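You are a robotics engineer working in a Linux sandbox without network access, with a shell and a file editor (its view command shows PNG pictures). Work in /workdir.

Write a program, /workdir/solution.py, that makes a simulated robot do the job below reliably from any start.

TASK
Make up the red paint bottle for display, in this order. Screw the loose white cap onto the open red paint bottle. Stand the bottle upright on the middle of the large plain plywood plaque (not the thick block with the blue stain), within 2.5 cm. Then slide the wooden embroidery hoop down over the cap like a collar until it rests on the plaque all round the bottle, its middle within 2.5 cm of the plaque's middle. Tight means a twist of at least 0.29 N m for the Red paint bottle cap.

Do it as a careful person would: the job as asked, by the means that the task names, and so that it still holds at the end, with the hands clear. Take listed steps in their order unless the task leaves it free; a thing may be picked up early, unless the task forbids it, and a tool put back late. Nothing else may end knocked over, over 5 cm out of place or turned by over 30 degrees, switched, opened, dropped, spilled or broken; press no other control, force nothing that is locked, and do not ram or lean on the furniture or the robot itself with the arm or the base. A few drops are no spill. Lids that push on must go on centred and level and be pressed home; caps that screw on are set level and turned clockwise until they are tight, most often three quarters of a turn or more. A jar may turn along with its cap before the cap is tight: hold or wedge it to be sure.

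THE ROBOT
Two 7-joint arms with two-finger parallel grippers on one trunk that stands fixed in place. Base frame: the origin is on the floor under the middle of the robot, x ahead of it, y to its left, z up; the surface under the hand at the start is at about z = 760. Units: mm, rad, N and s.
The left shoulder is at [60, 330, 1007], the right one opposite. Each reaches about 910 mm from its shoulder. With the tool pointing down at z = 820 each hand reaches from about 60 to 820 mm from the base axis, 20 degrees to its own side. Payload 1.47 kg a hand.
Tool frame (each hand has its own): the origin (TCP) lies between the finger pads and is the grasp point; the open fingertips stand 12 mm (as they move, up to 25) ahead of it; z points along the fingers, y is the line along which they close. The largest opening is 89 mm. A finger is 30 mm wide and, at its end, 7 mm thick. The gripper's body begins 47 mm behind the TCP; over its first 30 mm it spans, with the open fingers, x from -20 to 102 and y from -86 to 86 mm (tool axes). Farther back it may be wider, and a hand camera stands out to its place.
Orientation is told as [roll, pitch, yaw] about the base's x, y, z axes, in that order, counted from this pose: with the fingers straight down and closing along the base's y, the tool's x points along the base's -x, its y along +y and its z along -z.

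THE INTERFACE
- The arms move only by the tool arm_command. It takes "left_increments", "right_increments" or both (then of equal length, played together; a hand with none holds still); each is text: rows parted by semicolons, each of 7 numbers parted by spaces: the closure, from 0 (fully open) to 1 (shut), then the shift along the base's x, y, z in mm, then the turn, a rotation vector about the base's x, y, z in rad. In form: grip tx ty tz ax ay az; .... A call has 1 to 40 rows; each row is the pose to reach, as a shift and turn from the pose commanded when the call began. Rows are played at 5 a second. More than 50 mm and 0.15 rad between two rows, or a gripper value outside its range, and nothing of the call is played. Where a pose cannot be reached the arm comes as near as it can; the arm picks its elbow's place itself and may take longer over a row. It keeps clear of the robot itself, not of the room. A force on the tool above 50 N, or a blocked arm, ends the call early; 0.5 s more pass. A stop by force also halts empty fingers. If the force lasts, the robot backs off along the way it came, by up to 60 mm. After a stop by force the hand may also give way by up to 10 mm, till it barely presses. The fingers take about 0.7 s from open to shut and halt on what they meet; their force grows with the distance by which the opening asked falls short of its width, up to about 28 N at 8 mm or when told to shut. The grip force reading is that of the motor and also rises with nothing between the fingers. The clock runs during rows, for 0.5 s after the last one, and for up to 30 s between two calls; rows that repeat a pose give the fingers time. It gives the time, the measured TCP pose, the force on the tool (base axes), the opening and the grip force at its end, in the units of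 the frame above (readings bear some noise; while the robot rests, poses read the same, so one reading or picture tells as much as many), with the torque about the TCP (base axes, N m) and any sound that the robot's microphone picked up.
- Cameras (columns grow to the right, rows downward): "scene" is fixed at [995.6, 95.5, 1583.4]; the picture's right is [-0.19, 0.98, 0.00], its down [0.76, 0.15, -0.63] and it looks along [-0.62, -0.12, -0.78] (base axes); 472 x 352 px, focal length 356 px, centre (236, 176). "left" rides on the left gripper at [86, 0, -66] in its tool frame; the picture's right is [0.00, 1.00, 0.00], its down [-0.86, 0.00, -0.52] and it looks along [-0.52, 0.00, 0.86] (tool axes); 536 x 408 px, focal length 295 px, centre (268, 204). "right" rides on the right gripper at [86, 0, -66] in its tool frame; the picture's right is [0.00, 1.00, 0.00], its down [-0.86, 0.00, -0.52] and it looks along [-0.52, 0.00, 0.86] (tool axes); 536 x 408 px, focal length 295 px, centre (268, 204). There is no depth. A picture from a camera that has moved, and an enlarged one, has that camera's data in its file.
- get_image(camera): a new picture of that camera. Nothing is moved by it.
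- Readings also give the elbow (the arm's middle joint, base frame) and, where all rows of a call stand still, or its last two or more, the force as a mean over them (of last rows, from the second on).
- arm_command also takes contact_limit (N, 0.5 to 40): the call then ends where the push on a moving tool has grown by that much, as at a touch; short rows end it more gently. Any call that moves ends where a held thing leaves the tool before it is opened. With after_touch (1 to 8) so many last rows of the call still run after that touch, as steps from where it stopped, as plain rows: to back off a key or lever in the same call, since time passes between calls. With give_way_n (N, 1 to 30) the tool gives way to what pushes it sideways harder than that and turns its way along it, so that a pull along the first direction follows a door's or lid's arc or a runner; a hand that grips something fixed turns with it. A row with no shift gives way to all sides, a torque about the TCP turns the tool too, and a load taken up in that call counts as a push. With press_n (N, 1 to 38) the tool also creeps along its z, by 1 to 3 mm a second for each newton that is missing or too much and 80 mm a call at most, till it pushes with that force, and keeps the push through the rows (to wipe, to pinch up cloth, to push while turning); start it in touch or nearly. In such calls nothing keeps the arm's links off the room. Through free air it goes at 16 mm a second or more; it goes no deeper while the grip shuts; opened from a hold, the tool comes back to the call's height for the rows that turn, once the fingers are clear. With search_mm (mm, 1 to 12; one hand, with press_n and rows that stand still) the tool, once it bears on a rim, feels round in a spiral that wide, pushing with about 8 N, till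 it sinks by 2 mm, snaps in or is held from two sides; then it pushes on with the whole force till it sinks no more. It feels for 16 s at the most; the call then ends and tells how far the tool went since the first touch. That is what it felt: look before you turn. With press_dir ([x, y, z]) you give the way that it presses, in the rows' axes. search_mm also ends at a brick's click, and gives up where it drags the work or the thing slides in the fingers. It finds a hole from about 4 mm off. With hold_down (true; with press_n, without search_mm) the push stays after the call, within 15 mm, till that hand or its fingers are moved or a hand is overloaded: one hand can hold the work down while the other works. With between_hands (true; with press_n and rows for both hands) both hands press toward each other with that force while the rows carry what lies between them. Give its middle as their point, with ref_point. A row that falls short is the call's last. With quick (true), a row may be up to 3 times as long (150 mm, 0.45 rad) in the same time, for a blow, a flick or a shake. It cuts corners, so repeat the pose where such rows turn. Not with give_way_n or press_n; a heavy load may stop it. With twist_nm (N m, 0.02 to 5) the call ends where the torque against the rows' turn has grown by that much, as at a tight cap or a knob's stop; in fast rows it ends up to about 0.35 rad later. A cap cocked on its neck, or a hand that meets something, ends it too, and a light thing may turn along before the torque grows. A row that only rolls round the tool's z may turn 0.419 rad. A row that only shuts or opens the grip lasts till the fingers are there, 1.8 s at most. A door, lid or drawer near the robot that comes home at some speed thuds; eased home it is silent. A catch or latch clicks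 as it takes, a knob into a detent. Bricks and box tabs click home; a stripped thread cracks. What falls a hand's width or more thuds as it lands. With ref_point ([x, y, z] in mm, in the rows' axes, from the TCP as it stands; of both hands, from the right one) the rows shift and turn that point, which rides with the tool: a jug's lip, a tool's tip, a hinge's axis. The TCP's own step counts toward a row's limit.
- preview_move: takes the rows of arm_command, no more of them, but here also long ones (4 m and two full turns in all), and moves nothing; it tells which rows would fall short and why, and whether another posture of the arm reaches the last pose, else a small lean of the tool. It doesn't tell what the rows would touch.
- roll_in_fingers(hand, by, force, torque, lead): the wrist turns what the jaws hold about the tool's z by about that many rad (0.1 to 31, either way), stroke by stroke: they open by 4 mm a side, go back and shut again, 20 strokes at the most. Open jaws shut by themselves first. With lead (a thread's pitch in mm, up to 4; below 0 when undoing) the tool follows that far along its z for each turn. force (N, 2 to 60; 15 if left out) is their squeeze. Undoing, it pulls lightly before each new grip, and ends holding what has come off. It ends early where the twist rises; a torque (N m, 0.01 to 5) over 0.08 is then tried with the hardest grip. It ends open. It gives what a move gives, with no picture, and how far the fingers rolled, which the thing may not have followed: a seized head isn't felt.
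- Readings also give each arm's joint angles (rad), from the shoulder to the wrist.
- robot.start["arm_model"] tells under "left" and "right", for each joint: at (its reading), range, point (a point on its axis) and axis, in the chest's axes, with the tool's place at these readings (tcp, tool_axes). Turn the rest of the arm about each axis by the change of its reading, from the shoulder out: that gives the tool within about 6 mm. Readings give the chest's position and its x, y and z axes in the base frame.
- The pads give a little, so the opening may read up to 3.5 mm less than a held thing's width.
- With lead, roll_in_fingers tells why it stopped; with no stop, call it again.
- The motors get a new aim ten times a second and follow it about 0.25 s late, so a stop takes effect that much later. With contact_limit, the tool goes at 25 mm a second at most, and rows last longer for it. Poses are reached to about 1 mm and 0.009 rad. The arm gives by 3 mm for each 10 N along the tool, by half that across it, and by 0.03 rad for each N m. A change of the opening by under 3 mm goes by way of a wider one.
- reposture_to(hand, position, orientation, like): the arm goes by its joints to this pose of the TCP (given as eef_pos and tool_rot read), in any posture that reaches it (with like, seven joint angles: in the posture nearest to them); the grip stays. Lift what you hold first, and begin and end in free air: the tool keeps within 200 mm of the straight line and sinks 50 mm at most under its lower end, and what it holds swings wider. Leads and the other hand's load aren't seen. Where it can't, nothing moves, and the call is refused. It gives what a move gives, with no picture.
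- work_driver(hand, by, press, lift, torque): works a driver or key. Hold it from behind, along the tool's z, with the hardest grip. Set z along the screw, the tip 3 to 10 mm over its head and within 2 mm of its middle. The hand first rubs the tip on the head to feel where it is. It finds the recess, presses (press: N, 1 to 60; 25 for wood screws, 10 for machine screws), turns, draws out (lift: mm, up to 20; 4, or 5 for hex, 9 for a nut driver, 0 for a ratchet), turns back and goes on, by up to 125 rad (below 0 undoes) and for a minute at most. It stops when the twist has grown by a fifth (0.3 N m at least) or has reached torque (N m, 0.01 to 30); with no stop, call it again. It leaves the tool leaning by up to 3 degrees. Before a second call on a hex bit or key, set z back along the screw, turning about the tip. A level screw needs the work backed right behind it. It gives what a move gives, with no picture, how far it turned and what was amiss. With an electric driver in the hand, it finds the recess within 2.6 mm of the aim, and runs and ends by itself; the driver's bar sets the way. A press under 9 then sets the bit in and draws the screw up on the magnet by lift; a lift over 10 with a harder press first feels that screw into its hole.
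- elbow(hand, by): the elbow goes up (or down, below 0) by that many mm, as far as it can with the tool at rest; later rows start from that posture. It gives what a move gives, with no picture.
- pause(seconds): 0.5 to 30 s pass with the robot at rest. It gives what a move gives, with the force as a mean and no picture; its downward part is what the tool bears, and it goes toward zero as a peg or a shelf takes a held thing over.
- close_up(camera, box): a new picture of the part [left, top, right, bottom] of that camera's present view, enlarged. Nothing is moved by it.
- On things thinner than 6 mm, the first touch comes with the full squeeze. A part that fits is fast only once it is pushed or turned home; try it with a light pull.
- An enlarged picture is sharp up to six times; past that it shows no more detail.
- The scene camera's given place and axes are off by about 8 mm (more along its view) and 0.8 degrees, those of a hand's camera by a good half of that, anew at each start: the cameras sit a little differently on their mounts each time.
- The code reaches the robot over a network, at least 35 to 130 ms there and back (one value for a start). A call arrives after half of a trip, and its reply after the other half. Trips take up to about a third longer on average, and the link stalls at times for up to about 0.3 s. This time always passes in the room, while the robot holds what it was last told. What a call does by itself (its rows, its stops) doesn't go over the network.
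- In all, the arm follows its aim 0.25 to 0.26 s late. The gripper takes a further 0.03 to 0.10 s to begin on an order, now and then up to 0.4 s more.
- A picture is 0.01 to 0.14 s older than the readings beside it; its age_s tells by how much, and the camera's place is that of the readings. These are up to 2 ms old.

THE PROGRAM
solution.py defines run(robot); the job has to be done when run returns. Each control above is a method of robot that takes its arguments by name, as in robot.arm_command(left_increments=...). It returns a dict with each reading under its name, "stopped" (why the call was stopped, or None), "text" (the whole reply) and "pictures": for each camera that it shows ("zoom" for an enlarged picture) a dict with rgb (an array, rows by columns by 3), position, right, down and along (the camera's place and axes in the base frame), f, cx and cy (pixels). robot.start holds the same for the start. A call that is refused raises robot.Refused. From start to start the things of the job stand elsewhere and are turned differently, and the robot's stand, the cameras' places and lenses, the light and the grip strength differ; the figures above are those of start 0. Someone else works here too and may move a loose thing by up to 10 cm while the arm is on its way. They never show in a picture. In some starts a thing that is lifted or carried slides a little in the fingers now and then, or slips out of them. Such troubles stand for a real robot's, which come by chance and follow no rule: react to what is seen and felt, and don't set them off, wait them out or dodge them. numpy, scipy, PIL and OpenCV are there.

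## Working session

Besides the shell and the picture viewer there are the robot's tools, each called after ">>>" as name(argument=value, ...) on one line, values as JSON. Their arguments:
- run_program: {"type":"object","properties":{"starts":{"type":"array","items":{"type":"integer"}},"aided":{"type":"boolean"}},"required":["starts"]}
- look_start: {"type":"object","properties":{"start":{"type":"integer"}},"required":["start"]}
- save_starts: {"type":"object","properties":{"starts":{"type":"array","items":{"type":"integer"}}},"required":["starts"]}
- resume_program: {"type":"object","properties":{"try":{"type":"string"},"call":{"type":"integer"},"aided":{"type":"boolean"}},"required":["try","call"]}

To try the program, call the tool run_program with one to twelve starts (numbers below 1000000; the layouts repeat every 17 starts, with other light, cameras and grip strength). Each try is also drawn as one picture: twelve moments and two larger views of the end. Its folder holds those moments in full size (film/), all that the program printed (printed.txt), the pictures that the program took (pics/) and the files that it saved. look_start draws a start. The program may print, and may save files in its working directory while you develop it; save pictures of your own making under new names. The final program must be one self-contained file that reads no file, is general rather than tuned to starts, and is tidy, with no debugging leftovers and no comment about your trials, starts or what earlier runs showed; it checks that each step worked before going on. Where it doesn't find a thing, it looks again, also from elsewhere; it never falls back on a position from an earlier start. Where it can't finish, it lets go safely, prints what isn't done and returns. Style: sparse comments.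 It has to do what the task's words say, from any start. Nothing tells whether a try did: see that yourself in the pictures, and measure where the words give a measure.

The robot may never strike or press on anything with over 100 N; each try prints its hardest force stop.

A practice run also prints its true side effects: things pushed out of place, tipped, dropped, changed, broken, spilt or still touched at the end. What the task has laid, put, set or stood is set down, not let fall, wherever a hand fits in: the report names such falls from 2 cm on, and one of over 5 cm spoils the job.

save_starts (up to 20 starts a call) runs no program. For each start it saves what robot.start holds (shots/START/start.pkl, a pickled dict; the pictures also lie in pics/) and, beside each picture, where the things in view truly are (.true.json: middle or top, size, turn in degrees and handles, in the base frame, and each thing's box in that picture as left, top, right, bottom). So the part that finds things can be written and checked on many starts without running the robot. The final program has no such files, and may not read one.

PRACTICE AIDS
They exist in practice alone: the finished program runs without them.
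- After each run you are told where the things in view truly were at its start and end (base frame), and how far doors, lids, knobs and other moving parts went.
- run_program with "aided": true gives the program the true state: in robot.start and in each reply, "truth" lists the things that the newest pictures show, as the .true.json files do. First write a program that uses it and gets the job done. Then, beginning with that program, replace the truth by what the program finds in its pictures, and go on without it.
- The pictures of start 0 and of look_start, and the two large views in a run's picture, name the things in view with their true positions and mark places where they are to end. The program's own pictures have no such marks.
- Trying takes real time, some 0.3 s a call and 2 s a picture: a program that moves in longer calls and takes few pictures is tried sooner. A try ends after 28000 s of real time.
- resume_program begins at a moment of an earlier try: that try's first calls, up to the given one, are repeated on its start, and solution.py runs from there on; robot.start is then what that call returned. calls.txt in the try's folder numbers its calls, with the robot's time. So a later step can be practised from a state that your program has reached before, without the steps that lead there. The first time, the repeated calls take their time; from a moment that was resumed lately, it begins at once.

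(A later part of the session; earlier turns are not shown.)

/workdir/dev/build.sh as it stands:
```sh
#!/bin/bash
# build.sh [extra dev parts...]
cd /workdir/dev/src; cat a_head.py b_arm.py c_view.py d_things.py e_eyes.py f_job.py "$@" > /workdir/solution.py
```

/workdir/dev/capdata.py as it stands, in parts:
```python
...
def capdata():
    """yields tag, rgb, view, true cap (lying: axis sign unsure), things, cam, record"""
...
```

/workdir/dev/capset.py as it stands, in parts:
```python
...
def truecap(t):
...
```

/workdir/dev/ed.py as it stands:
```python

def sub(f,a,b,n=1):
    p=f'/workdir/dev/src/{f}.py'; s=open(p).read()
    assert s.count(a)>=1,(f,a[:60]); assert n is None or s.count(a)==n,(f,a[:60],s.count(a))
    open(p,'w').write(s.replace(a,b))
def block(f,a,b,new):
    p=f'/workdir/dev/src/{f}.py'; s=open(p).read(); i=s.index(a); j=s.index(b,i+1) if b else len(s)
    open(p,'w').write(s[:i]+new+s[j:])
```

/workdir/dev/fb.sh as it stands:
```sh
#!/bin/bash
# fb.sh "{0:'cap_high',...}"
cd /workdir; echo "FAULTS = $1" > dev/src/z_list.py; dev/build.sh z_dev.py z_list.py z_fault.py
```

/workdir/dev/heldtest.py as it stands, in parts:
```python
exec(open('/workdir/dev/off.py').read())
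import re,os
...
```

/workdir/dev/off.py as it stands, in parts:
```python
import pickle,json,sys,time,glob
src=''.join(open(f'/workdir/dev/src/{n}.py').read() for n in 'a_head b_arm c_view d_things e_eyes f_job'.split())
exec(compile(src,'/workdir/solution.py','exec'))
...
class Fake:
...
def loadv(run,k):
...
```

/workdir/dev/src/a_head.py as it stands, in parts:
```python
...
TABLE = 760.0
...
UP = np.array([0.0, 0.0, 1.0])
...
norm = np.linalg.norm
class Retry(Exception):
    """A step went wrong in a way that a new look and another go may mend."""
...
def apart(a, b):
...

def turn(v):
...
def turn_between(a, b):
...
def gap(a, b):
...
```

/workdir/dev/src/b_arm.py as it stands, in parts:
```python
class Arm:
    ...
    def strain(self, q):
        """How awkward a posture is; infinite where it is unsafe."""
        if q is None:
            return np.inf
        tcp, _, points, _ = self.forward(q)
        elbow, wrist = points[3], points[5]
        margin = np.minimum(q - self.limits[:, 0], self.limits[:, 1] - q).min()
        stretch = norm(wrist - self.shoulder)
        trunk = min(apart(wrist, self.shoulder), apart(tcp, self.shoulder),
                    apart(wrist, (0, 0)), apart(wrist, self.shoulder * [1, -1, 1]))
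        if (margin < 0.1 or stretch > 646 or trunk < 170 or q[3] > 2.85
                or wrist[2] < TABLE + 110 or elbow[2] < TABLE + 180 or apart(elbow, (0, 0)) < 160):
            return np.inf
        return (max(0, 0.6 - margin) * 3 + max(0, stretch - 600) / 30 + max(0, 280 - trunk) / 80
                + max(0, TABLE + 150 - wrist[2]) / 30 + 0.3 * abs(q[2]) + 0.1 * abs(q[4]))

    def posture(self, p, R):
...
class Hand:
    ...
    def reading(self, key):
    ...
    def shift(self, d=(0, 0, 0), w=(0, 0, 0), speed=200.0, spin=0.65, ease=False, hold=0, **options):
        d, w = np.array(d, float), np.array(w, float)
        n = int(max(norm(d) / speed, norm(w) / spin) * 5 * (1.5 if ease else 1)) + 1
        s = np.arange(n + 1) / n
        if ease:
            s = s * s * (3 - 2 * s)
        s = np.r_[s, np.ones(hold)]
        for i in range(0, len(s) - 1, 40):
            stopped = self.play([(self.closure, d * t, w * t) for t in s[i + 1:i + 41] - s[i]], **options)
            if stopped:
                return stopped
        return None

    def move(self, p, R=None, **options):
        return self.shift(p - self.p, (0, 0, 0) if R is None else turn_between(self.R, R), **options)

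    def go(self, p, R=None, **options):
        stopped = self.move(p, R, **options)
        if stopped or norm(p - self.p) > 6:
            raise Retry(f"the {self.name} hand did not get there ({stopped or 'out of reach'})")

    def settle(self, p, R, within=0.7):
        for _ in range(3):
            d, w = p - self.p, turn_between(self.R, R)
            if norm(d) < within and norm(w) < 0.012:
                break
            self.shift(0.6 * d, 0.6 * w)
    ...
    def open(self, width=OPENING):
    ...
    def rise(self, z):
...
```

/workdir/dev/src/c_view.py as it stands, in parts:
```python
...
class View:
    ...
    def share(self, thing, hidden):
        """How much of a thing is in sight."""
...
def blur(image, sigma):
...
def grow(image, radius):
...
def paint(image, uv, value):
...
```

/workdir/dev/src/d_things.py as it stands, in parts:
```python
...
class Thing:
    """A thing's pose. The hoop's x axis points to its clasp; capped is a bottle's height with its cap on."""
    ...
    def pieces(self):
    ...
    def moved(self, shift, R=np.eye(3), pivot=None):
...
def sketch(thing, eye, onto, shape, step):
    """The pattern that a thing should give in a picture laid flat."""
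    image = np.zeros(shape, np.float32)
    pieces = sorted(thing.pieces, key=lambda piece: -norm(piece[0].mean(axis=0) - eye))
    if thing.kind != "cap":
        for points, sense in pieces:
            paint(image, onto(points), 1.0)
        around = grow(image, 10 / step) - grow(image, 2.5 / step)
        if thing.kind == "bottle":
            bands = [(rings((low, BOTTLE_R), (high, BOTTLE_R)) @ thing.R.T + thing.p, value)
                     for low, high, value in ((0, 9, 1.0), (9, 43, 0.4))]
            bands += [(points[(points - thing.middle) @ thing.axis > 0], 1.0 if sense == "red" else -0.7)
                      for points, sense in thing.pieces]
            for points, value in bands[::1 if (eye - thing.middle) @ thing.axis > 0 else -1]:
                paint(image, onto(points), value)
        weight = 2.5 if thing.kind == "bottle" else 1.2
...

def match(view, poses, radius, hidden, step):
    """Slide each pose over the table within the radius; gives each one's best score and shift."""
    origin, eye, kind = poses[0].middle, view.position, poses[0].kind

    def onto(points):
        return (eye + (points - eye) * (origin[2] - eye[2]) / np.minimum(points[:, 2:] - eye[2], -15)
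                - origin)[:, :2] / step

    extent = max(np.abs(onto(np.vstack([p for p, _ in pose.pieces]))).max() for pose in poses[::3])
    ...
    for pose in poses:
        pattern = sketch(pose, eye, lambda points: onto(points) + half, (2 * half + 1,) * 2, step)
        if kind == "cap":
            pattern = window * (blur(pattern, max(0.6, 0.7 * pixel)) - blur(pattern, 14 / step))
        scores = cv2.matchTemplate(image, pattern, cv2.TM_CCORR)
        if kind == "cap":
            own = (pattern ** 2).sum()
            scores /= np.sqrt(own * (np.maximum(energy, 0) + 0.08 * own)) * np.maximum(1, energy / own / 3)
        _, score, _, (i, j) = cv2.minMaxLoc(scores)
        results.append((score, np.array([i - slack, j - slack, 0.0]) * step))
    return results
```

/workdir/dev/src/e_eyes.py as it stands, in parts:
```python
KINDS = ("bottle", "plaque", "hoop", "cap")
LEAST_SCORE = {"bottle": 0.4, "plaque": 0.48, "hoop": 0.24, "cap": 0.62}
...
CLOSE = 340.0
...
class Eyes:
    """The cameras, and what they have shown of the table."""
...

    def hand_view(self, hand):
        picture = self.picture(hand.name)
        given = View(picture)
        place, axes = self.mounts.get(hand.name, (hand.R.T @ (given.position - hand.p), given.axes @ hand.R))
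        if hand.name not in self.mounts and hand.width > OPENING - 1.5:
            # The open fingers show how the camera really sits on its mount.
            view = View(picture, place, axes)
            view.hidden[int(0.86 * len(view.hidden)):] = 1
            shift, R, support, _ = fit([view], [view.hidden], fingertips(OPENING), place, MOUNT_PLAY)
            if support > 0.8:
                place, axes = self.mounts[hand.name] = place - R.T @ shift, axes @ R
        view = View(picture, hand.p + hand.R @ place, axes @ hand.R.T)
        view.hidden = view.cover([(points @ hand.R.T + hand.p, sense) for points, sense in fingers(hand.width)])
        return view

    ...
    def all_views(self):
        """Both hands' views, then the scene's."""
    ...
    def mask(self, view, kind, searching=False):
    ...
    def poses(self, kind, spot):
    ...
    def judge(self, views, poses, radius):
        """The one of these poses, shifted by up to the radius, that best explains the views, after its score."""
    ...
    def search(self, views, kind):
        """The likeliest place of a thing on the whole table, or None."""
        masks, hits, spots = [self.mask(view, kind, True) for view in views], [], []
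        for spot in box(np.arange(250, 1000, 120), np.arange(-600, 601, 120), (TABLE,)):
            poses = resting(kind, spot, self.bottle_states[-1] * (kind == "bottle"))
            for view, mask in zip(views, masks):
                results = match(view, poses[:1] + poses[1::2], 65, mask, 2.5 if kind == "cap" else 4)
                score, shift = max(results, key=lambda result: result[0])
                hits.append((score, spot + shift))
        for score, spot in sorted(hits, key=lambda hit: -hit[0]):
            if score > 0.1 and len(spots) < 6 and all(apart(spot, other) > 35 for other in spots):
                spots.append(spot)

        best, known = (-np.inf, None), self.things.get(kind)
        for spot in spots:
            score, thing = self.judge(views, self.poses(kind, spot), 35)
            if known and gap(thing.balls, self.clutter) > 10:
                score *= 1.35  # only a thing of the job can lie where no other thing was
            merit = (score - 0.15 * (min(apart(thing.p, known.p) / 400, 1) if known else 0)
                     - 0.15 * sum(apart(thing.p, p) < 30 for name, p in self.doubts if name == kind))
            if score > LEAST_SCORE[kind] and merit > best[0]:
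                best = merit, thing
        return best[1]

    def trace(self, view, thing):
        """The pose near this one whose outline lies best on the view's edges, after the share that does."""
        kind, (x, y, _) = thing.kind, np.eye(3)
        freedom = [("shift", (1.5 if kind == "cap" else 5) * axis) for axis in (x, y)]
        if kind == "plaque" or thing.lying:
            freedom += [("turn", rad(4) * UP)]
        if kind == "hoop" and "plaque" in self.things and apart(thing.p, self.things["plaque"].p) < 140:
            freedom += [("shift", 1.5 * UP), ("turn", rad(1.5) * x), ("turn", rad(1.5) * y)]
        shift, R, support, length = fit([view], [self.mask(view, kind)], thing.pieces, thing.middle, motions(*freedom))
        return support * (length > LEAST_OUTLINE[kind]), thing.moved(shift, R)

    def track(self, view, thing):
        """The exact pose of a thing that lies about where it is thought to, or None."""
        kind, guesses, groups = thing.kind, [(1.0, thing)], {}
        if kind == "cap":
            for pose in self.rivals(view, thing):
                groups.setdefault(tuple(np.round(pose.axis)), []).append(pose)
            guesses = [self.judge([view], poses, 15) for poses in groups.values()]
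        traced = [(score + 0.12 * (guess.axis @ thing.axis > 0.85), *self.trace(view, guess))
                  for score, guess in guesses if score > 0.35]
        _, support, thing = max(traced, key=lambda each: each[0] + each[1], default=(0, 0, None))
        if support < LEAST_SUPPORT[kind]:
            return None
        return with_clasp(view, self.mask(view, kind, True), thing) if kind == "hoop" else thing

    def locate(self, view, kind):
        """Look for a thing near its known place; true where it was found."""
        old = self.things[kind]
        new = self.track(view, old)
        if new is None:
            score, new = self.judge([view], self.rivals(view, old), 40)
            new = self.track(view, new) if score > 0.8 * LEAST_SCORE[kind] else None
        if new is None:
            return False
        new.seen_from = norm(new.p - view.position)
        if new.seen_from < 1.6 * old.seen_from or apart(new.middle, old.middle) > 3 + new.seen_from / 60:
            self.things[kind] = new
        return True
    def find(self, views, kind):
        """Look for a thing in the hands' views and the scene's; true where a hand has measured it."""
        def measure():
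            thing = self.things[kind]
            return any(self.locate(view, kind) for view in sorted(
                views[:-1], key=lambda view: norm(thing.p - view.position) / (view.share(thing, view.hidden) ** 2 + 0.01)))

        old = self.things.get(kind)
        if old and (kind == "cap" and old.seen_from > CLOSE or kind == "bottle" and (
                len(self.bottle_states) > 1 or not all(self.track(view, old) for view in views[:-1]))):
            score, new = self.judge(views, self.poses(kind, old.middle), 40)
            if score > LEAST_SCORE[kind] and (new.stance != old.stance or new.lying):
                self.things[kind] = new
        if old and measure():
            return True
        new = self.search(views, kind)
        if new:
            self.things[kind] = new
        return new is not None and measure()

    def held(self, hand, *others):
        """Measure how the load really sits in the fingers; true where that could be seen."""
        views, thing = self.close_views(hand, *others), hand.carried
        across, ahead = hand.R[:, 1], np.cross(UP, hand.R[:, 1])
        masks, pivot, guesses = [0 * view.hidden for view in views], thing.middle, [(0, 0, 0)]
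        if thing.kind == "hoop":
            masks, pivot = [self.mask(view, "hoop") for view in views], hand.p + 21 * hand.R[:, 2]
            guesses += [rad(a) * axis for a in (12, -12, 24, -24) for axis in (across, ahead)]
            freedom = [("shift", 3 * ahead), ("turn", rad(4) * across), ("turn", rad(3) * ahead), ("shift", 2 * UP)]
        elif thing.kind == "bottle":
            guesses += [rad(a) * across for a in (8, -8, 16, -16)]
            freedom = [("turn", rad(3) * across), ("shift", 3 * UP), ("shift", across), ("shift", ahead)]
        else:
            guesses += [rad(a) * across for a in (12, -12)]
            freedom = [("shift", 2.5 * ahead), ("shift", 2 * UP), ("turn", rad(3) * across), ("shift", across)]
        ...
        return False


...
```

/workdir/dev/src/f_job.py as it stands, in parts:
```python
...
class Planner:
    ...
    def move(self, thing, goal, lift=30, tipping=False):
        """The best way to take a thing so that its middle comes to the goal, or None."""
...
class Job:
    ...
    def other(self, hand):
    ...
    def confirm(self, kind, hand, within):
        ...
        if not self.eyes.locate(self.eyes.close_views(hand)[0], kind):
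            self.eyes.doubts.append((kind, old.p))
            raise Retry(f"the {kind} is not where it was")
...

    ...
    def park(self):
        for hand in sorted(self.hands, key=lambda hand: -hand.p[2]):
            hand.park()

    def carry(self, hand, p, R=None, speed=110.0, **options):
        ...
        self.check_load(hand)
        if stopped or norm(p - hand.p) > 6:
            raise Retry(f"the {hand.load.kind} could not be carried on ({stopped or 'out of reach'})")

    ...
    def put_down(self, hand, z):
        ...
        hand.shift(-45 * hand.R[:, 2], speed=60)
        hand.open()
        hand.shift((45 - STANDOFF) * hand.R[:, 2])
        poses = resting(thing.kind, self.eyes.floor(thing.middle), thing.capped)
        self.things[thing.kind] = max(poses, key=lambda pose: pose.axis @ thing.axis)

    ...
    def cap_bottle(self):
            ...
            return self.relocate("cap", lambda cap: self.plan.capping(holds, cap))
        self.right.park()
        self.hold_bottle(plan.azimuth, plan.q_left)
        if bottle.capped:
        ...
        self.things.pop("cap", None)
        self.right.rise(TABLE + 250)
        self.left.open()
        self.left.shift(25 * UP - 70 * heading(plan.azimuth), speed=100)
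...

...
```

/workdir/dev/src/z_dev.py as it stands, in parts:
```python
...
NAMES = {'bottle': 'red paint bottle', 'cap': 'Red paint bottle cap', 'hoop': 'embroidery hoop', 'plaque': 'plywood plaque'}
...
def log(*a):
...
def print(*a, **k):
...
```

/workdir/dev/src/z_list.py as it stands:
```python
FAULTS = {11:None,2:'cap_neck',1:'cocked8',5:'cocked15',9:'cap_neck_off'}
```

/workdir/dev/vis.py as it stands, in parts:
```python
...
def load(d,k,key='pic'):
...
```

View /workdir/dev/m.png

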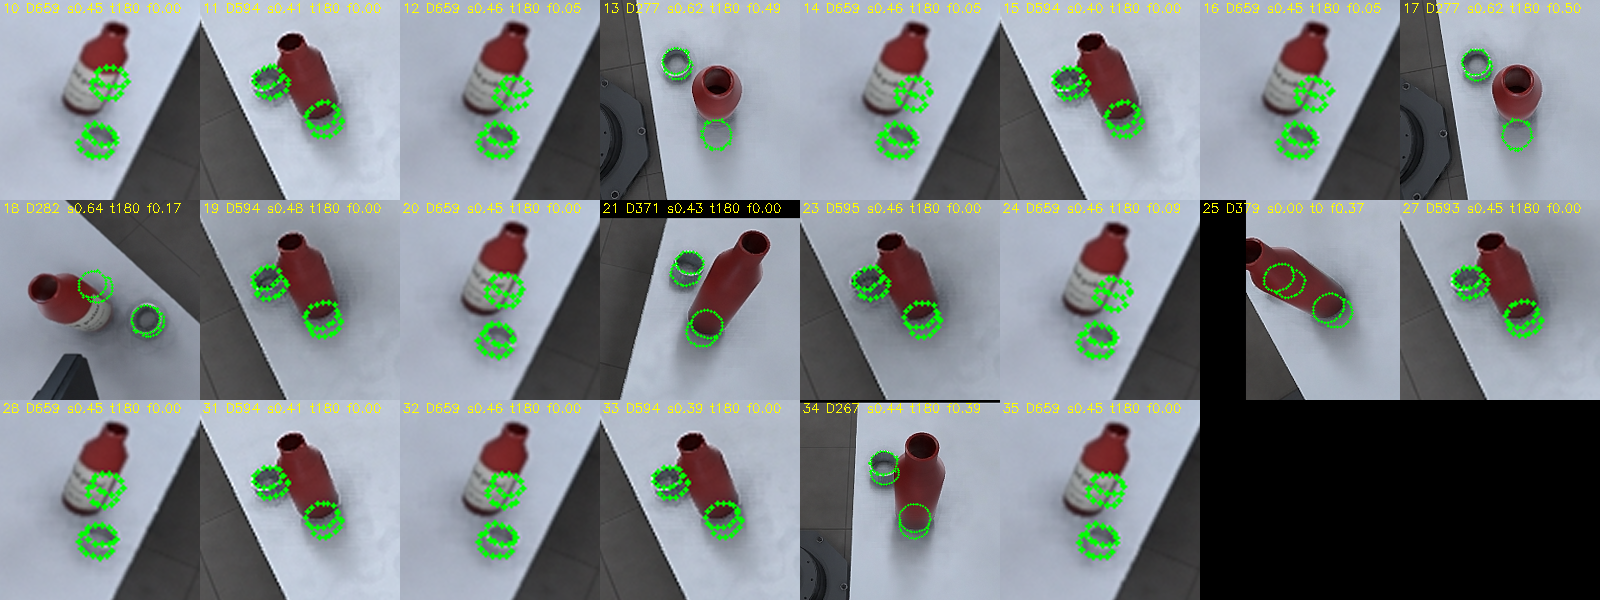

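```bash
cd /workdir; python - <<'E'
import sys; sys.path.insert(0,'dev')
from ed import *
block('d_things','''    if kind == "cap":
        plain = seen''','''        _, score, _, (i, j)''','''    if kind == "cap":
        floor = ndimage.binary_opening(np.pad(light < -0.7, 9, mode="edge"), np.ones((round(30 / step),) * 2))
        plain = seen * (1 - red) * (1 - wood) * (1 - grow(floor[9:-9, 9:-9].astype(np.uint8), 5 / step))
        light = np.maximum(light, np.percentile(light, 70) - 0.8)
        image = plain * (light - blur(light * plain, 14 / step) / (blur(plain, 14 / step) + 1e-3))
        energy, pixel = image ** 2 + 0.03 * (seen - plain), norm(origin - eye) / view.f / step
    else:
        image = seen * (red if kind == "bottle" else wood * (1 - red) * np.clip((light + 0.9) / 0.5, 0.4, 1))
    if np.abs(image).max() < 0.1:
        return [(0.0, np.zeros(3))] * len(poses)
    results = []
    for pose in poses:
        pattern = sketch(pose, eye, lambda points: onto(points) + half, (2 * half + 1,) * 2, step)
        if kind == "cap":
            window = np.zeros_like(pattern)
            paint(window, onto(pose.pieces[0][0]) + half, 1.0)
            window = grow(window, WINDOW / step)
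            pattern = window * (blur(pattern, max(0.6, 0.7 * pixel)) - blur(pattern, 14 / step))
        scores = cv2.matchTemplate(image, pattern, cv2.TM_CCORR)
        if kind == "cap":
            own, met = (pattern ** 2).sum(), np.maximum(cv2.matchTemplate(energy, window, cv2.TM_CCORR), 0)
            scores /= np.sqrt(own * (met + 0.08 * own)) * np.maximum(1, met / own / 3)
''')
sub('d_things','def match(view','WINDOW = 10\ndef match(view')
block('e_eyes','''        best, known = (-np.inf, None)''','''    def trace(''','''        best, known = (-np.inf, None), self.things.get(kind)
        for spot in spots:
            score, thing = self.judge(views, self.poses(kind, spot), 35)
            score *= 0.8 ** min(self.doubted(thing), 2)
            if known and gap(thing.balls, self.clutter) > 10:
                score *= 1.35  # only a thing of the job can lie where no other thing was
            merit = score - 0.15 * (min(apart(thing.p, known.p) / 400, 1) if known else 0)
            if score > LEAST_SCORE[kind] and merit > best[0]:
                best = merit, thing
        return best[1]

    def doubted(self, thing):
        """How often a close look has missed such a thing in this place."""
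        return sum(apart(thing.p, other.p) < 25 for other in self.doubts if other.kind == thing.kind)

''')
sub('f_job','self.eyes.doubts.append((kind, old.p))','self.eyes.doubts.append(old)')
block('e_eyes','''        if old and measure():''','''    def held(''','''        if old and not self.doubted(old) and measure():
            return True
        new = self.search(views, kind)
        if new is None:
            return False
        self.things[kind] = new
        found = measure()
        if not found and any(norm(new.p - view.position) < CLOSE for view in views):
            self.doubts.append(new)
        return found

''')
sub('e_eyes','''                  for score, guess in guesses if score > 0.35]''','''                  for score, guess in guesses if score > (0.35 if norm(thing.p - view.position) < CLOSE else 0.5)]''')
E
cat > dev/t.py <<'E'
exec(open('/workdir/dev/capdata.py').read())
lab={t[0]:t for t in pickle.load(open('dev/caplabels.pkl','rb'))}
D=[]
for tag,rgb,v,cap,things,cam,r in capdata():
    if 'bottle' not in things or ('_' in tag and cap.upright and len(D)%3): 
        continue
    cap=Thing('cap',*lab[tag][3:])
    if cap.lying and tag.startswith('13:'): cap=cap.moved(0,turn(UP*np.pi))
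    e=Eyes(None,()); e.things.update(things)
    if v.share(cap,e.mask(v,'cap'))>.8: D.append((e,v,cap))
H=[]
for k in (10,11,13,18,21,34):
    r,v=loadv('016_start2',k); e=Eyes(None,()); e.things.update(r['things']); H.append((e,v,truecap(r['truth'][NAMES['cap']])))
for k in (47,49,54):
    r,v=loadv('014_start11',k); e=Eyes(None,()); e.things.update(r['things']); H.append((e,v,Thing('cap',(446,80,774),turn((0,np.pi,0)))))
rng=np.random.default_rng(0)
for WINDOW in (7,10,13):
    s=np.array([(c.tilt,e.judge([v],[c],15)[0]) for e,v,c in D])
    print(WINDOW,[np.percentile(s[abs(s[:,0]-T)<.3,1],[0,10,50]) for T in (0,1.57,3.14)])
    print('  hard',np.array([e.judge([v],[c],15)[0] for e,v,c in H]),'false',np.array([e.judge([v],e.poses('cap',np.array([432,-120,760.])),15)[0] for e,v,c in H[:6]]))
    neg=[e.judge([v],e.poses('cap',np.array([rng.uniform(650,900),rng.choice([-1,1])*rng.uniform(250,450),760.]))[::2],50)[0] for e,v,c in D if norm(v.position-c.p)>400]
    print('  clutter',np.percentile(neg,[50,90,100]))
E
time python dev/t.py
```

```text
7 [array([0.62, 0.81, 0.84]), array([0.52, 0.63, 0.73]), array([0.71, 0.78, 0.82])]
  hard [0.78 0.74 0.69 0.74 0.79 0.65 0.65 0.7  0.74] false [0.12 0.   0.53 0.08 0.47 0.43]
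  clutter [0.42 0.6  0.66]
10 [array([0.61, 0.8 , 0.83]), array([0.46, 0.6 , 0.72]), array([0.7 , 0.78, 0.81])]
  hard [0.77 0.73 0.68 0.71 0.76 0.64 0.63 0.67 0.71] false [0.12 0.   0.5  0.08 0.46 0.42]
  clutter [0.35 0.54 0.62]
13 [array([0.59, 0.78, 0.82]), array([0.4 , 0.57, 0.7 ]), array([0.69, 0.76, 0.8 ])]
  hard [0.75 0.72 0.68 0.68 0.75 0.62 0.59 0.64 0.68] false [0.13 0.   0.49 0.09 0.44 0.4 ]
  clutter [0.32 0.55 0.64]
real	1m17.447s
user	1m10.901s
sys	0m1.102s
```

```bash
cd /workdir; python - <<'E'
import sys; sys.path.insert(0,'dev')
from ed import *
sub('d_things','WINDOW = 10\n','')
sub('d_things','WINDOW / step','10 / step')
E
cat > dev/starttest.py <<'E'
exec(open('/workdir/dev/off.py').read())
for n in map(int,sys.argv[1:]):
    job=Job(Fake(n)); T={t['name']:t for f in glob.glob(f'/workdir/shots/{n}/**/*.true.json',recursive=True) for t in (lambda j:j if isinstance(j,list) else j['things'])(json.load(open(f)))}
    V=job.eyes.all_views(); o=[]
    for k in KINDS:
        ok=job.eyes.find(V,k); t=job.things.get(k)
        o.append(f"{k[:3]} {int(ok)} {t and round(apart(t.middle,T[NAMES[k]]['centre']))} {t and round(np.degrees(t.tilt))}")
    print(n,' | '.join(o))
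E
(python dev/starttest.py 0 1 2 3 4 5 6 7 8 > /tmp/a & python dev/starttest.py 9 10 11 12 13 14 15 16 > /tmp/b; wait); cat /tmp/a /tmp/b; dev/fb.sh "{2:'cap_neck',0:'cap_neck_off',4:'bottle_tilt',8:'bottle_plaque',10:'bottle_side',13:'bottle_edge'}"
```

```text
0 bot 1 1 0 | pla 1 2 0 | hoo 1 3 0 | cap 1 1 0
1 bot 1 3 0 | pla 1 3 0 | hoo 1 5 0 | cap 1 4 0
2 bot 1 2 0 | pla 1 5 0 | hoo 1 2 0 | cap 1 3 0
3 bot 1 1 0 | pla 1 4 0 | hoo 1 3 0 | cap 1 1 0
4 bot 1 1 0 | pla 1 3 0 | hoo 1 5 0 | cap 1 0 0
5 bot 1 2 0 | pla 1 7 0 | hoo 1 3 0 | cap 1 4 0
6 bot 1 1 0 | pla 1 4 0 | hoo 1 5 0 | cap 1 1 0
7 bot 0 10 0 | pla 1 3 0 | hoo 1 3 0 | cap 1 2 0
8 bot 1 4 0 | pla 1 5 0 | hoo 1 9 0 | cap 1 6 0
9 bot 1 1 0 | pla 1 8 0 | hoo 1 4 0 | cap 1 5 0
10 bot 1 3 0 | pla 1 4 0 | hoo 1 5 0 | cap 1 3 0
11 bot 1 2 0 | pla 1 3 0 | hoo 1 2 0 | cap 1 2 0
12 bot 1 3 0 | pla 1 6 0 | hoo 1 7 0 | cap 1 4 0
13 bot 1 1 0 | pla 1 5 0 | hoo 1 3 0 | cap 1 3 0
14 bot 1 2 0 | pla 1 1 0 | hoo 1 2 0 | cap 1 4 0
15 bot 1 2 0 | pla 1 6 0 | hoo 1 1 0 | cap 1 5 0
16 bot 1 2 0 | pla 1 3 0 | hoo 1 4 0 | cap 1 2 0
```

>>> run_program(starts=[2,0,4,8,10,13], aided=true)

```text
start 2: the program ran to its end; ended at 338 s after 234 calls; force stops 0; side effects: none; picture: runs/017_start2/film.png
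truly, at the start (base frame, mm): red paint bottle middle [440.0, -83.0, 803.0], turned 163.0 degrees; plywood plaque middle [823.0, -105.0, 764.0], turned -136.0 degrees; embroidery hoop middle [610.0, 81.0, 765.0], turned -6.0 degrees; Red paint bottle cap middle [570.0, -150.0, 767.0], turned -90.0 degrees; cream mount board middle [700.0, -250.0, 761.0], turned -81.0 degrees; rubber stamp middle [690.0, -385.0, 774.0], turned -104.0 degrees
truly, at the end (base frame, mm): red paint bottle middle [824.0, -104.0, 812.0], turned -108.0 degrees; plywood plaque middle [823.0, -105.0, 764.0], turned -136.0 degrees; embroidery hoop middle [826.0, -101.0, 774.0], turned -26.0 degrees; rubber stamp middle [690.0, -385.0, 774.0], turned -104.0 degrees; plywood tag middle [700.0, -510.0, 762.0], turned -109.0 degrees
truly, parts that move: right chest buckle turns from 170 (shut) to 0 (open) degrees: 22 at the start, 22 to 22 on the way, 22 at the end; press lever turns from 0 (shut) to 95 (open) degrees: -0 at the start, -0 to -0 on the way, -0 at the end
Trouble: the cap slipped out of the fingers.
Trouble: the hoop slipped out of the fingers.
The bottle is capped, stands on the plaque and wears the hoop.

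start 0: the program ran to its end; ended at 476 s after 314 calls; force stops 0; side effects: none; picture: runs/017_start0/film.png
truly, at the start (base frame, mm): red paint bottle middle [388.0, -155.0, 803.0], turned -30.0 degrees; plywood plaque middle [731.0, -62.0, 764.0], turned 101.0 degrees; embroidery hoop middle [457.0, 159.0, 765.0], turned 80.0 degrees; Red paint bottle cap middle [520.0, -150.0, 767.0], turned -90.0 degrees; cream mount board middle [650.0, -250.0, 761.0], turned -81.0 degrees; rubber stamp middle [640.0, -385.0, 774.0], turned -104.0 degrees
truly, at the end (base frame, mm): red paint bottle middle [731.0, -63.0, 812.0], turned 49.0 degrees; plywood plaque middle [731.0, -62.0, 764.0], turned 101.0 degrees; embroidery hoop middle [729.0, -61.0, 774.0], turned 50.0 degrees; rubber stamp middle [640.0, -385.0, 774.0], turned -104.0 degrees; plywood tag middle [650.0, -510.0, 762.0], turned -109.0 degrees; cream mount board middle [650.0, -250.0, 761.0], turned -81.0 degrees; charm organiser right clip middle [705.0, 591.0, 788.0], turned to -0.0 degrees (shut 0.0, open 100.0)
truly, parts that move: charm organiser right clip turns from 0 (shut) to 100 (open) degrees: -0 at the start, -0 to -0 on the way, -0 at the end; right chest buckle turns from 170 (shut) to 0 (open) degrees: 22 at the start, 22 to 22 on the way, 22 at the end
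Trouble: the cap slipped out of the fingers.
Trouble: the bottle could not be carried on (out of reach).
The bottle is capped, stands on the plaque and wears the hoop.

start 4: the program ran to its end; ended at 403 s after 271 calls; force stops 0; side effects: none; picture: runs/017_start4/film.png
truly, at the start (base frame, mm): red paint bottle middle [474.0, -111.0, 803.0], turned 92.0 degrees; plywood plaque middle [629.0, 101.0, 764.0], turned -114.0 degrees; embroidery hoop middle [473.0, 322.0, 765.0], turned 72.0 degrees; Red paint bottle cap middle [520.0, -200.0, 767.0], turned -90.0 degrees; brad tin lid middle [756.0, 172.0, 777.0], turned -138.0 degrees; round brad tin middle [756.0, 172.0, 769.0], turned -138.0 degrees
truly, at the end (base frame, mm): red paint bottle middle [630.0, 101.0, 812.0], turned 36.0 degrees; plywood plaque middle [629.0, 101.0, 764.0], turned -114.0 degrees; embroidery hoop middle [630.0, 104.0, 774.0], turned -27.0 degrees; rubber stamp middle [640.0, -435.0, 774.0], turned -104.0 degrees; plywood tag middle [650.0, -560.0, 762.0], turned -109.0 degrees; cream mount board middle [650.0, -300.0, 761.0], turned -81.0 degrees; charm organiser right clip middle [705.0, 541.0, 788.0], turned to -0.0 degrees (shut 0.0, open 100.0)
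truly, parts that move: charm organiser right clip turns from 0 (shut) to 100 (open) degrees: -0 at the start, -0 to -0 on the way, -0 at the end; right chest buckle turns from 170 (shut) to 0 (open) degrees: 22 at the start, 22 to 22 on the way, 22 at the end
Trouble: the bottle slipped out of the fingers.
Trouble: the hoop is not where it was.
The bottle is capped, stands on the plaque and wears the hoop.

start 8: the program ran to its end; ended at 388 s after 259 calls; force stops 0; side effects: none; picture: runs/017_start8/film.png
truly, at the start (base frame, mm): red paint bottle middle [466.0, -177.0, 803.0], turned -43.0 degrees; plywood plaque middle [720.0, -137.0, 764.0], turned -116.0 degrees; embroidery hoop middle [607.0, 352.0, 765.0], turned -2.0 degrees; Red paint bottle cap middle [570.0, -200.0, 767.0], turned -90.0 degrees; cream mount board middle [700.0, -300.0, 761.0], turned -81.0 degrees
truly, at the end (base frame, mm): red paint bottle middle [721.0, -137.0, 812.0], turned -171.0 degrees; plywood plaque middle [720.0, -137.0, 764.0], turned -116.0 degrees; embroidery hoop middle [721.0, -132.0, 774.0], turned 45.0 degrees; rubber stamp middle [690.0, -435.0, 774.0], turned -104.0 degrees
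truly, parts that move: press lever turns from 0 (shut) to 95 (open) degrees: -0 at the start, -0 to -0 on the way, -0 at the end; UV lamp tray slides from 0 (shut) to 108 (open) mm: 0 at the start, 0 to 0 on the way, 0 at the end; charm organiser right clip turns from 0 (shut) to 100 (open) degrees: -0 at the start, -0 to -0 on the way, -0 at the end; charm organiser lid turns from 0 (shut) to 165 (open) degrees: -0 at the start, -0 to -0 on the way, -0 at the end; right chest buckle turns from 170 (shut) to 0 (open) degrees: 22 at the start, 22 to 22 on the way, 22 at the end; right chest handle turns from -50 (shut) to 78 (open) degrees: 70 at the start, 70 to 70 on the way, 70 at the end
Trouble: the bottle slipped out of the fingers.
The bottle is capped, stands on the plaque and wears the hoop.

start 10: the program ran to its end; ended at 356 s after 249 calls; force stops 0; side effects: none; picture: runs/017_start10/film.png
truly, at the start (base frame, mm): red paint bottle middle [402.0, -31.0, 803.0], turned -44.0 degrees; plywood plaque middle [778.0, 112.0, 764.0], turned 63.0 degrees; embroidery hoop middle [483.0, 261.0, 765.0], turned 151.0 degrees; Red paint bottle cap middle [570.0, -100.0, 767.0], turned -90.0 degrees
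truly, at the end (base frame, mm): red paint bottle middle [777.0, 112.0, 812.0], turned 5.0 degrees; plywood plaque middle [778.0, 112.0, 764.0], turned 63.0 degrees; embroidery hoop middle [776.0, 110.0, 774.0], turned 114.0 degrees; rubber stamp middle [690.0, -335.0, 774.0], turned -104.0 degrees; plywood tag middle [700.0, -460.0, 762.0], turned -109.0 degrees
truly, parts that move: right chest buckle turns from 170 (shut) to 0 (open) degrees: 22 at the start, 22 to 22 on the way, 22 at the end
Trouble: the bottle slipped out of the fingers.
The bottle is capped, stands on the plaque and wears the hoop.

start 13: the program ran to its end; ended at 416 s after 281 calls; force stops 0; side effects: none; picture: runs/017_start13/film.png
truly, at the start (base frame, mm): red paint bottle middle [551.0, 46.0, 803.0], turned -49.0 degrees; plywood plaque middle [752.0, -6.0, 764.0], turned 114.0 degrees; embroidery hoop middle [528.0, 196.0, 765.0], turned -88.0 degrees; Red paint bottle cap middle [520.0, -200.0, 767.0], turned -90.0 degrees; brad tin lid middle [756.0, 171.0, 777.0], turned -138.0 degrees; round brad tin middle [756.0, 171.0, 769.0], turned -138.0 degrees
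truly, at the end (base frame, mm): red paint bottle middle [752.0, -6.0, 812.0], turned 95.0 degrees; plywood plaque middle [752.0, -6.0, 764.0], turned 114.0 degrees; embroidery hoop middle [754.0, -7.0, 774.0], turned -109.0 degrees; rubber stamp middle [640.0, -435.0, 774.0], turned -104.0 degrees; plywood tag middle [650.0, -560.0, 762.0], turned -109.0 degrees; cream mount board middle [650.0, -300.0, 761.0], turned -81.0 degrees; charm organiser right clip middle [705.0, 541.0, 788.0], turned to -0.0 degrees (shut 0.0, open 100.0)
truly, parts that move: charm organiser right clip turns from 0 (shut) to 100 (open) degrees: -0 at the start, -0 to -0 on the way, -0 at the end; right chest buckle turns from 170 (shut) to 0 (open) degrees: 22 at the start, 22 to 22 on the way, 22 at the end
Trouble: reposture_to was refused (it found no way there; nothing moved).
Trouble: the bottle slipped out of the fingers.
Trouble: the hoop slipped out of the fingers.
The bottle is capped, stands on the plaque and wears the hoop.
```

```bash
cd /workdir; grep -v " fit " runs/017_start0/log.txt | grep -B9 -A8 "could not be carried" | cut -c1-170; grep -v " fit " runs/017_start13/log.txt | grep -B7 -A3 "was refused" | cut -c1-170; for s in 2 0 4 8 10 13; do echo $s $(grep -E "^ *[0-9.]+ # *[0-9]+  (tip_up|relocate|cap_bottle|stand_bottle|collar)|retake" runs/017_start$s/log.txt | sed 's/.*# *[0-9]* *//' | cut -c1-16 | tr '\n' ';'); done
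```

```text
 342.1 #210    shut = True (37.60,[ 390.8 -152.8  806.5])
 342.1 #210   haul left [645.3 -11.4 815.2] M 17
 342.1 #210    draw_near left [645.3 -11.4 815.2] M 17
 349.9 #212   follow_plaque left
 351.0 #214    locate = True (v37l,<plaque [730.7 -62.1 764.5] tilt0 yaw101 ERR[-0.3 -0.1  0.5] T0>)
 352.4 #216   held = True <bottle+ [648.7 -12.9 827.4] tilt0 yaw106 ERR[-0.3  0.1 -1.6] T0>
 352.4 #216   place_load left [730.7 -62.1 786. ]
 357.2 #221   held = True <bottle+ [730.  -61.2 827.5] tilt0 yaw106 ERR[ 0.  -0.2 -1.5] T0>
 357.2 #221   place_load left [730.7 -62.1 779. ]
 358.2 #222  PRINT Trouble: the bottle could not be carried on (out of reach).
 358.2 #222  let_go
 359.7 #223   haul left [ 390.8 -152.8  806.5] M 20
 359.7 #223    draw_near left [ 390.8 -152.8  806.5] M 20
 365.6 #226     ! arm_command left stopped in row 8 (left hand): the force on the tool changed by as much as w [620.  -89.7 806.6] [-0.3  0.4  1.3] []
 375.0 #231  survey
 376.1 #235    locate = True (v42r,<bottle+ [621.5 -92.6 802. ] tilt0 yaw0 ERR[ 0.5  0.4 -1. ] T0>)
 376.1 #235   find = True <bottle+ [621.5 -92.6 802. ] tilt0 yaw0 ERR[ 0.5  0.4 -1. ] T0>
 376.1 #235    locate = True (v42r,<plaque [730.7 -62.1 764.5] tilt0 yaw101 ERR[-0.3 -0.1  0.5] T0>)
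  65.5 # 45    held = True <cap [551.   46.7 846.5] tilt1 yaw-40 ERR[ 0.  -0.3 -0.5] T1>
  65.5 # 45   screw_cap -0.26
 125.9 # 62      ! arm_command right stopped in row 3 (right hand): the torque grew by the amount asked; the com [550.6  46.4 862.6] [ 0.4  0.  -0.6] []
 138.0 # 72   cap_on_neck = <cap [551.   46.7 843. ] tilt2 yaw-0 ERR[-0.   0.7  1. ] T1> 
 143.6 # 76  stand_bottle
 143.6 # 76   move = Move(0.22 right tilt45 [0. 0. 6.] 38->25) bottle
 143.6 # 76   pick bottle Move(0.22 right tilt45 [0. 0. 6.] 38->25)
 143.6 # 77  PRINT Trouble: reposture_to was refused (it found no way there; nothing moved).
 143.6 # 77  let_go
 156.4 # 81  survey
 157.5 # 85    locate = True (v14l,<bottle+ [552.2  45.7 802. ] tilt0 yaw0 ERR[ 0.2 -0.3 -1. ] T0>)
2 cap_bottle;cap_bottle;retake_cap Cappi;stand_bottle;collar;collar;
0 cap_bottle;tip_up cap;tip_up cap;cap_bottle;stand_bottle;stand_bottle;collar;
4 cap_bottle;stand_bottle;tip_up bottle;tip_up bottle;stand_bottle;collar;collar;
8 cap_bottle;stand_bottle;tip_up bottle;tip_up bottle;stand_bottle;collar;
10 cap_bottle;stand_bottle;tip_up bottle;tip_up bottle;stand_bottle;collar;
13 cap_bottle;stand_bottle;stand_bottle;tip_up bottle;tip_up bottle;stand_bottle;collar;collar;
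```

```bash
cd /workdir; cp solution.py /tmp/keep.py; cat > solution.py <<'E'
def run(robot):
    s=robot.start
    print(s['text'][:900])
    r=robot.arm_command(left_increments="1 0 0 -7.5 0 0 0")
    print(r['text'][:700])
    print(robot.preview_move(left_increments="1 0 0 -15 0 0 0")['text'])
E
sed -n '219,223p' runs/017_start0/calls.txt
```

```text
219 355.9 s get_image
220 357.2 s pause
221 357.3 s get_image
222 358.2 s arm_command
223 359.7 s arm_command
```

>>> resume_program(try="017_start0", call=222, aided=true)

```text
start 0: the program ran to its end; ended at 359 s after 2 calls; force stops 0; side effects: paint bottle/cap tipped; paint bottle is still touched; picture: runs/018_start0/film.png
truly, at the start (base frame, mm): red paint bottle middle [388.0, -155.0, 803.0], turned -30.0 degrees; plywood plaque middle [731.0, -62.0, 764.0], turned 101.0 degrees; embroidery hoop middle [457.0, 159.0, 765.0], turned 80.0 degrees; Red paint bottle cap middle [520.0, -150.0, 767.0], turned -90.0 degrees; cream mount board middle [650.0, -250.0, 761.0], turned -81.0 degrees; rubber stamp middle [640.0, -385.0, 774.0], turned -104.0 degrees
truly, at the end (base frame, mm): red paint bottle middle [732.0, -63.0, 815.0], turned 75.0 degrees; plywood plaque middle [731.0, -62.0, 764.0], turned 101.0 degrees; embroidery hoop middle [457.0, 159.0, 765.0], turned 80.0 degrees; grey mount board middle [745.0, -250.0, 761.0], turned -97.0 degrees; leather offcut middle [851.0, -221.0, 761.0], turned -70.0 degrees; cream mount board middle [650.0, -250.0, 761.0], turned -81.0 degrees; mount board gift tag middle [930.0, -130.0, 761.0], turned -62.0 degrees; Red paint bottle cap middle [735.0, 175.0, 774.0], turned 67.0 degrees; mount board gift tag middle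 [945.0, -215.0, 761.0], turned -107.0 degrees; leather tag middle [1000.0, -95.0, 761.0], turned -12.0 degrees; brad tin lid middle [756.0, 222.0, 777.0], turned -138.0 degrees; round brad tin middle [756.0, 222.0, 769.0], turned -138.0 degrees; single brad card middle [853.0, 218.0, 762.0], turned -81.0 degrees; ink pad middle [770.0, -385.0, 768.0], turned -90.0 degrees; rubber stamp middle [640.0, -385.0, 774.0], turned -104.0 degrees; green brad card middle [826.0, 257.0, 763.0], turned -151.0 degrees
time_s: 357.7
left_eef_pos: [728.9, -60.6, 825.3]
left_tool_rot: [-0.005, 0.787, 2.612]
left_ft_force: [0.1, 0.3, -0.4]
left_ft_torque: [0.02, -0.01, 0.0]
left_width: 37.5
left_grasp_force: 27.3
left_joint angles: [0.833, 0.949, -0.302, 1.396, 1.147, 0.089, -0.885]
left_elbow: [251.0, 143.3, 1139.3]
right_eef_pos: [429.8, -429.7, 1100.2]
right_tool_rot: [0.01, 1.224, -2.169]
right_ft_force: [-0.1, -0.1, 0.1]
right_ft_torque: [-0.04, -0.01, -0.01]
right_width: 50.1
right_grasp_force: 0.0
right_joint angles: [-0.269, -0.353, -0.546, 2.337, 1.019, 1.494, -2.03]
right_elbow: [-5.7, -342.7, 1295.9]
left joints allow a turn about the tool's z of: [4.014, -4.014]
chest position: [-0.3, 0.0, 1007.0]
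chest axes: [[1.0, 0.0, 0.0], [0.0, 1.0, 0.0], [0.0, 0.0, 1.0]]
time_s: 358.6
left_eef_pos: [728.8, -61.0, 819.0]
left_tool_rot: [-0.004, 0.789, 2.615]
left_ft_force: [-0.5, 0.1, -1.1]
left_ft_torque: [0.01, -0.01, 0.0]
left_width: 37.5
left_grasp_force: 27.3
left_joint angles: [0.82, 0.96, -0.283, 1.388, 1.154, 0.075, -0.899]
left_elbow: [254.4, 141.7, 1134.9]
right_eef_pos: [429.7, -429.8, 1100.2]
right_tool_rot: [0.01, 1.224, -2.169]
right_ft_force: [-0.9, 0.6, -0.8]
right_ft_torque: [-0.01, 0.0, 0.02]
right_width: 50.1
right_grasp_force: 0.0
right_joint angles: [-0.269, -0.353, -0.546, 2.337, 1.019, 1.496, -2.03]
right_elbow: [-5.7, -342.7, 1295.9]
left joints allow a turn about the tool's z of: [4.014, -4.014]
chest position: [-0.3, 0.0, 1007.0]
che
every row is in reach
```

```bash
cd /workdir; python - <<'E'
import sys; sys.path.insert(0,'dev')
from ed import *
sub('b_arm','''    def move(self, p, R=None, **options):
        return self.shift(p - self.p, (0, 0, 0) if R is None else turn_between(self.R, R), **options)

    def go(self, p, R=None, **options):
        stopped = self.move(p, R, **options)
        if stopped or norm(p - self.p) > 6:
            raise Retry(f"the {self.name} hand did not get there ({stopped or 'out of reach'})")
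''','''    def move(self, p, R=None, **options):
        """Go straight to this pose; gives why the hand is not there, if it is not."""
        for _ in range(2):
            stopped = self.shift(p - self.p, (0, 0, 0) if R is None else turn_between(self.R, R), **options)
            if stopped or norm(p - self.p) < 5:
                return stopped
        return "out of reach"

    def go(self, p, R=None, **options):
        stopped = self.move(p, R, **options)
        if stopped:
            raise Retry(f"the {self.name} hand did not get there ({stopped})")
''')
sub('b_arm','''+ 0.3 * abs(q[2]) + 0.1 * abs(q[4]))''','''+ 0.3 * abs(q[2]) + 0.1 * abs(q[4])
                + 2 * max(0, 0.3 - abs(q[5])))''')
sub('f_job','''        if stopped or norm(p - hand.p) > 6:
            raise Retry(f"the {hand.load.kind} could not be carried on ({stopped or 'out of reach'})")''','''        if stopped:
            raise Retry(f"the {hand.load.kind} could not be carried on ({stopped})")''')
sub('f_job','''        for hand in sorted(self.hands, key=lambda hand: -hand.p[2]):
            hand.park()
''','''        upper, lower = sorted(self.hands, key=lambda hand: -hand.p[2])
        try:
            upper.park()
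        except Retry:
            lower.park()
            upper.park()
        lower.park()
''')
sub('f_job','''            hand.open()
            hand.park()
''','''            hand.open()
        self.park()
''')
sub('f_job','''        self.right.rise(TABLE + 250)
''','''        self.right.park()
''')
sub('z_dev','''def hand_view(self, hand):''','''_shift = Hand.shift


def shift(self, d=(0, 0, 0), w=(0, 0, 0), **k):
    p = self.p + d
    r = _shift(self, d, w, **k)
    if not r and norm(p - self.p) > 3.5 and 'press_n' not in k:
        log('  SHORT', self.name, np.array(d), self.p - p, np.round(self.reading('joint angles'), 2).tolist(), self.link.now['text'][:120].replace('\\n', ' '))
    return r


Hand.shift = shift


def hand_view(self, hand):''')
E
dev/fb.sh "{3:'hoop_half',6:'hoop_third',7:'hoop_over',12:'hoop_near',15:'moved_plaque',16:'moved_cap'}"
```

```text
(no output)
```

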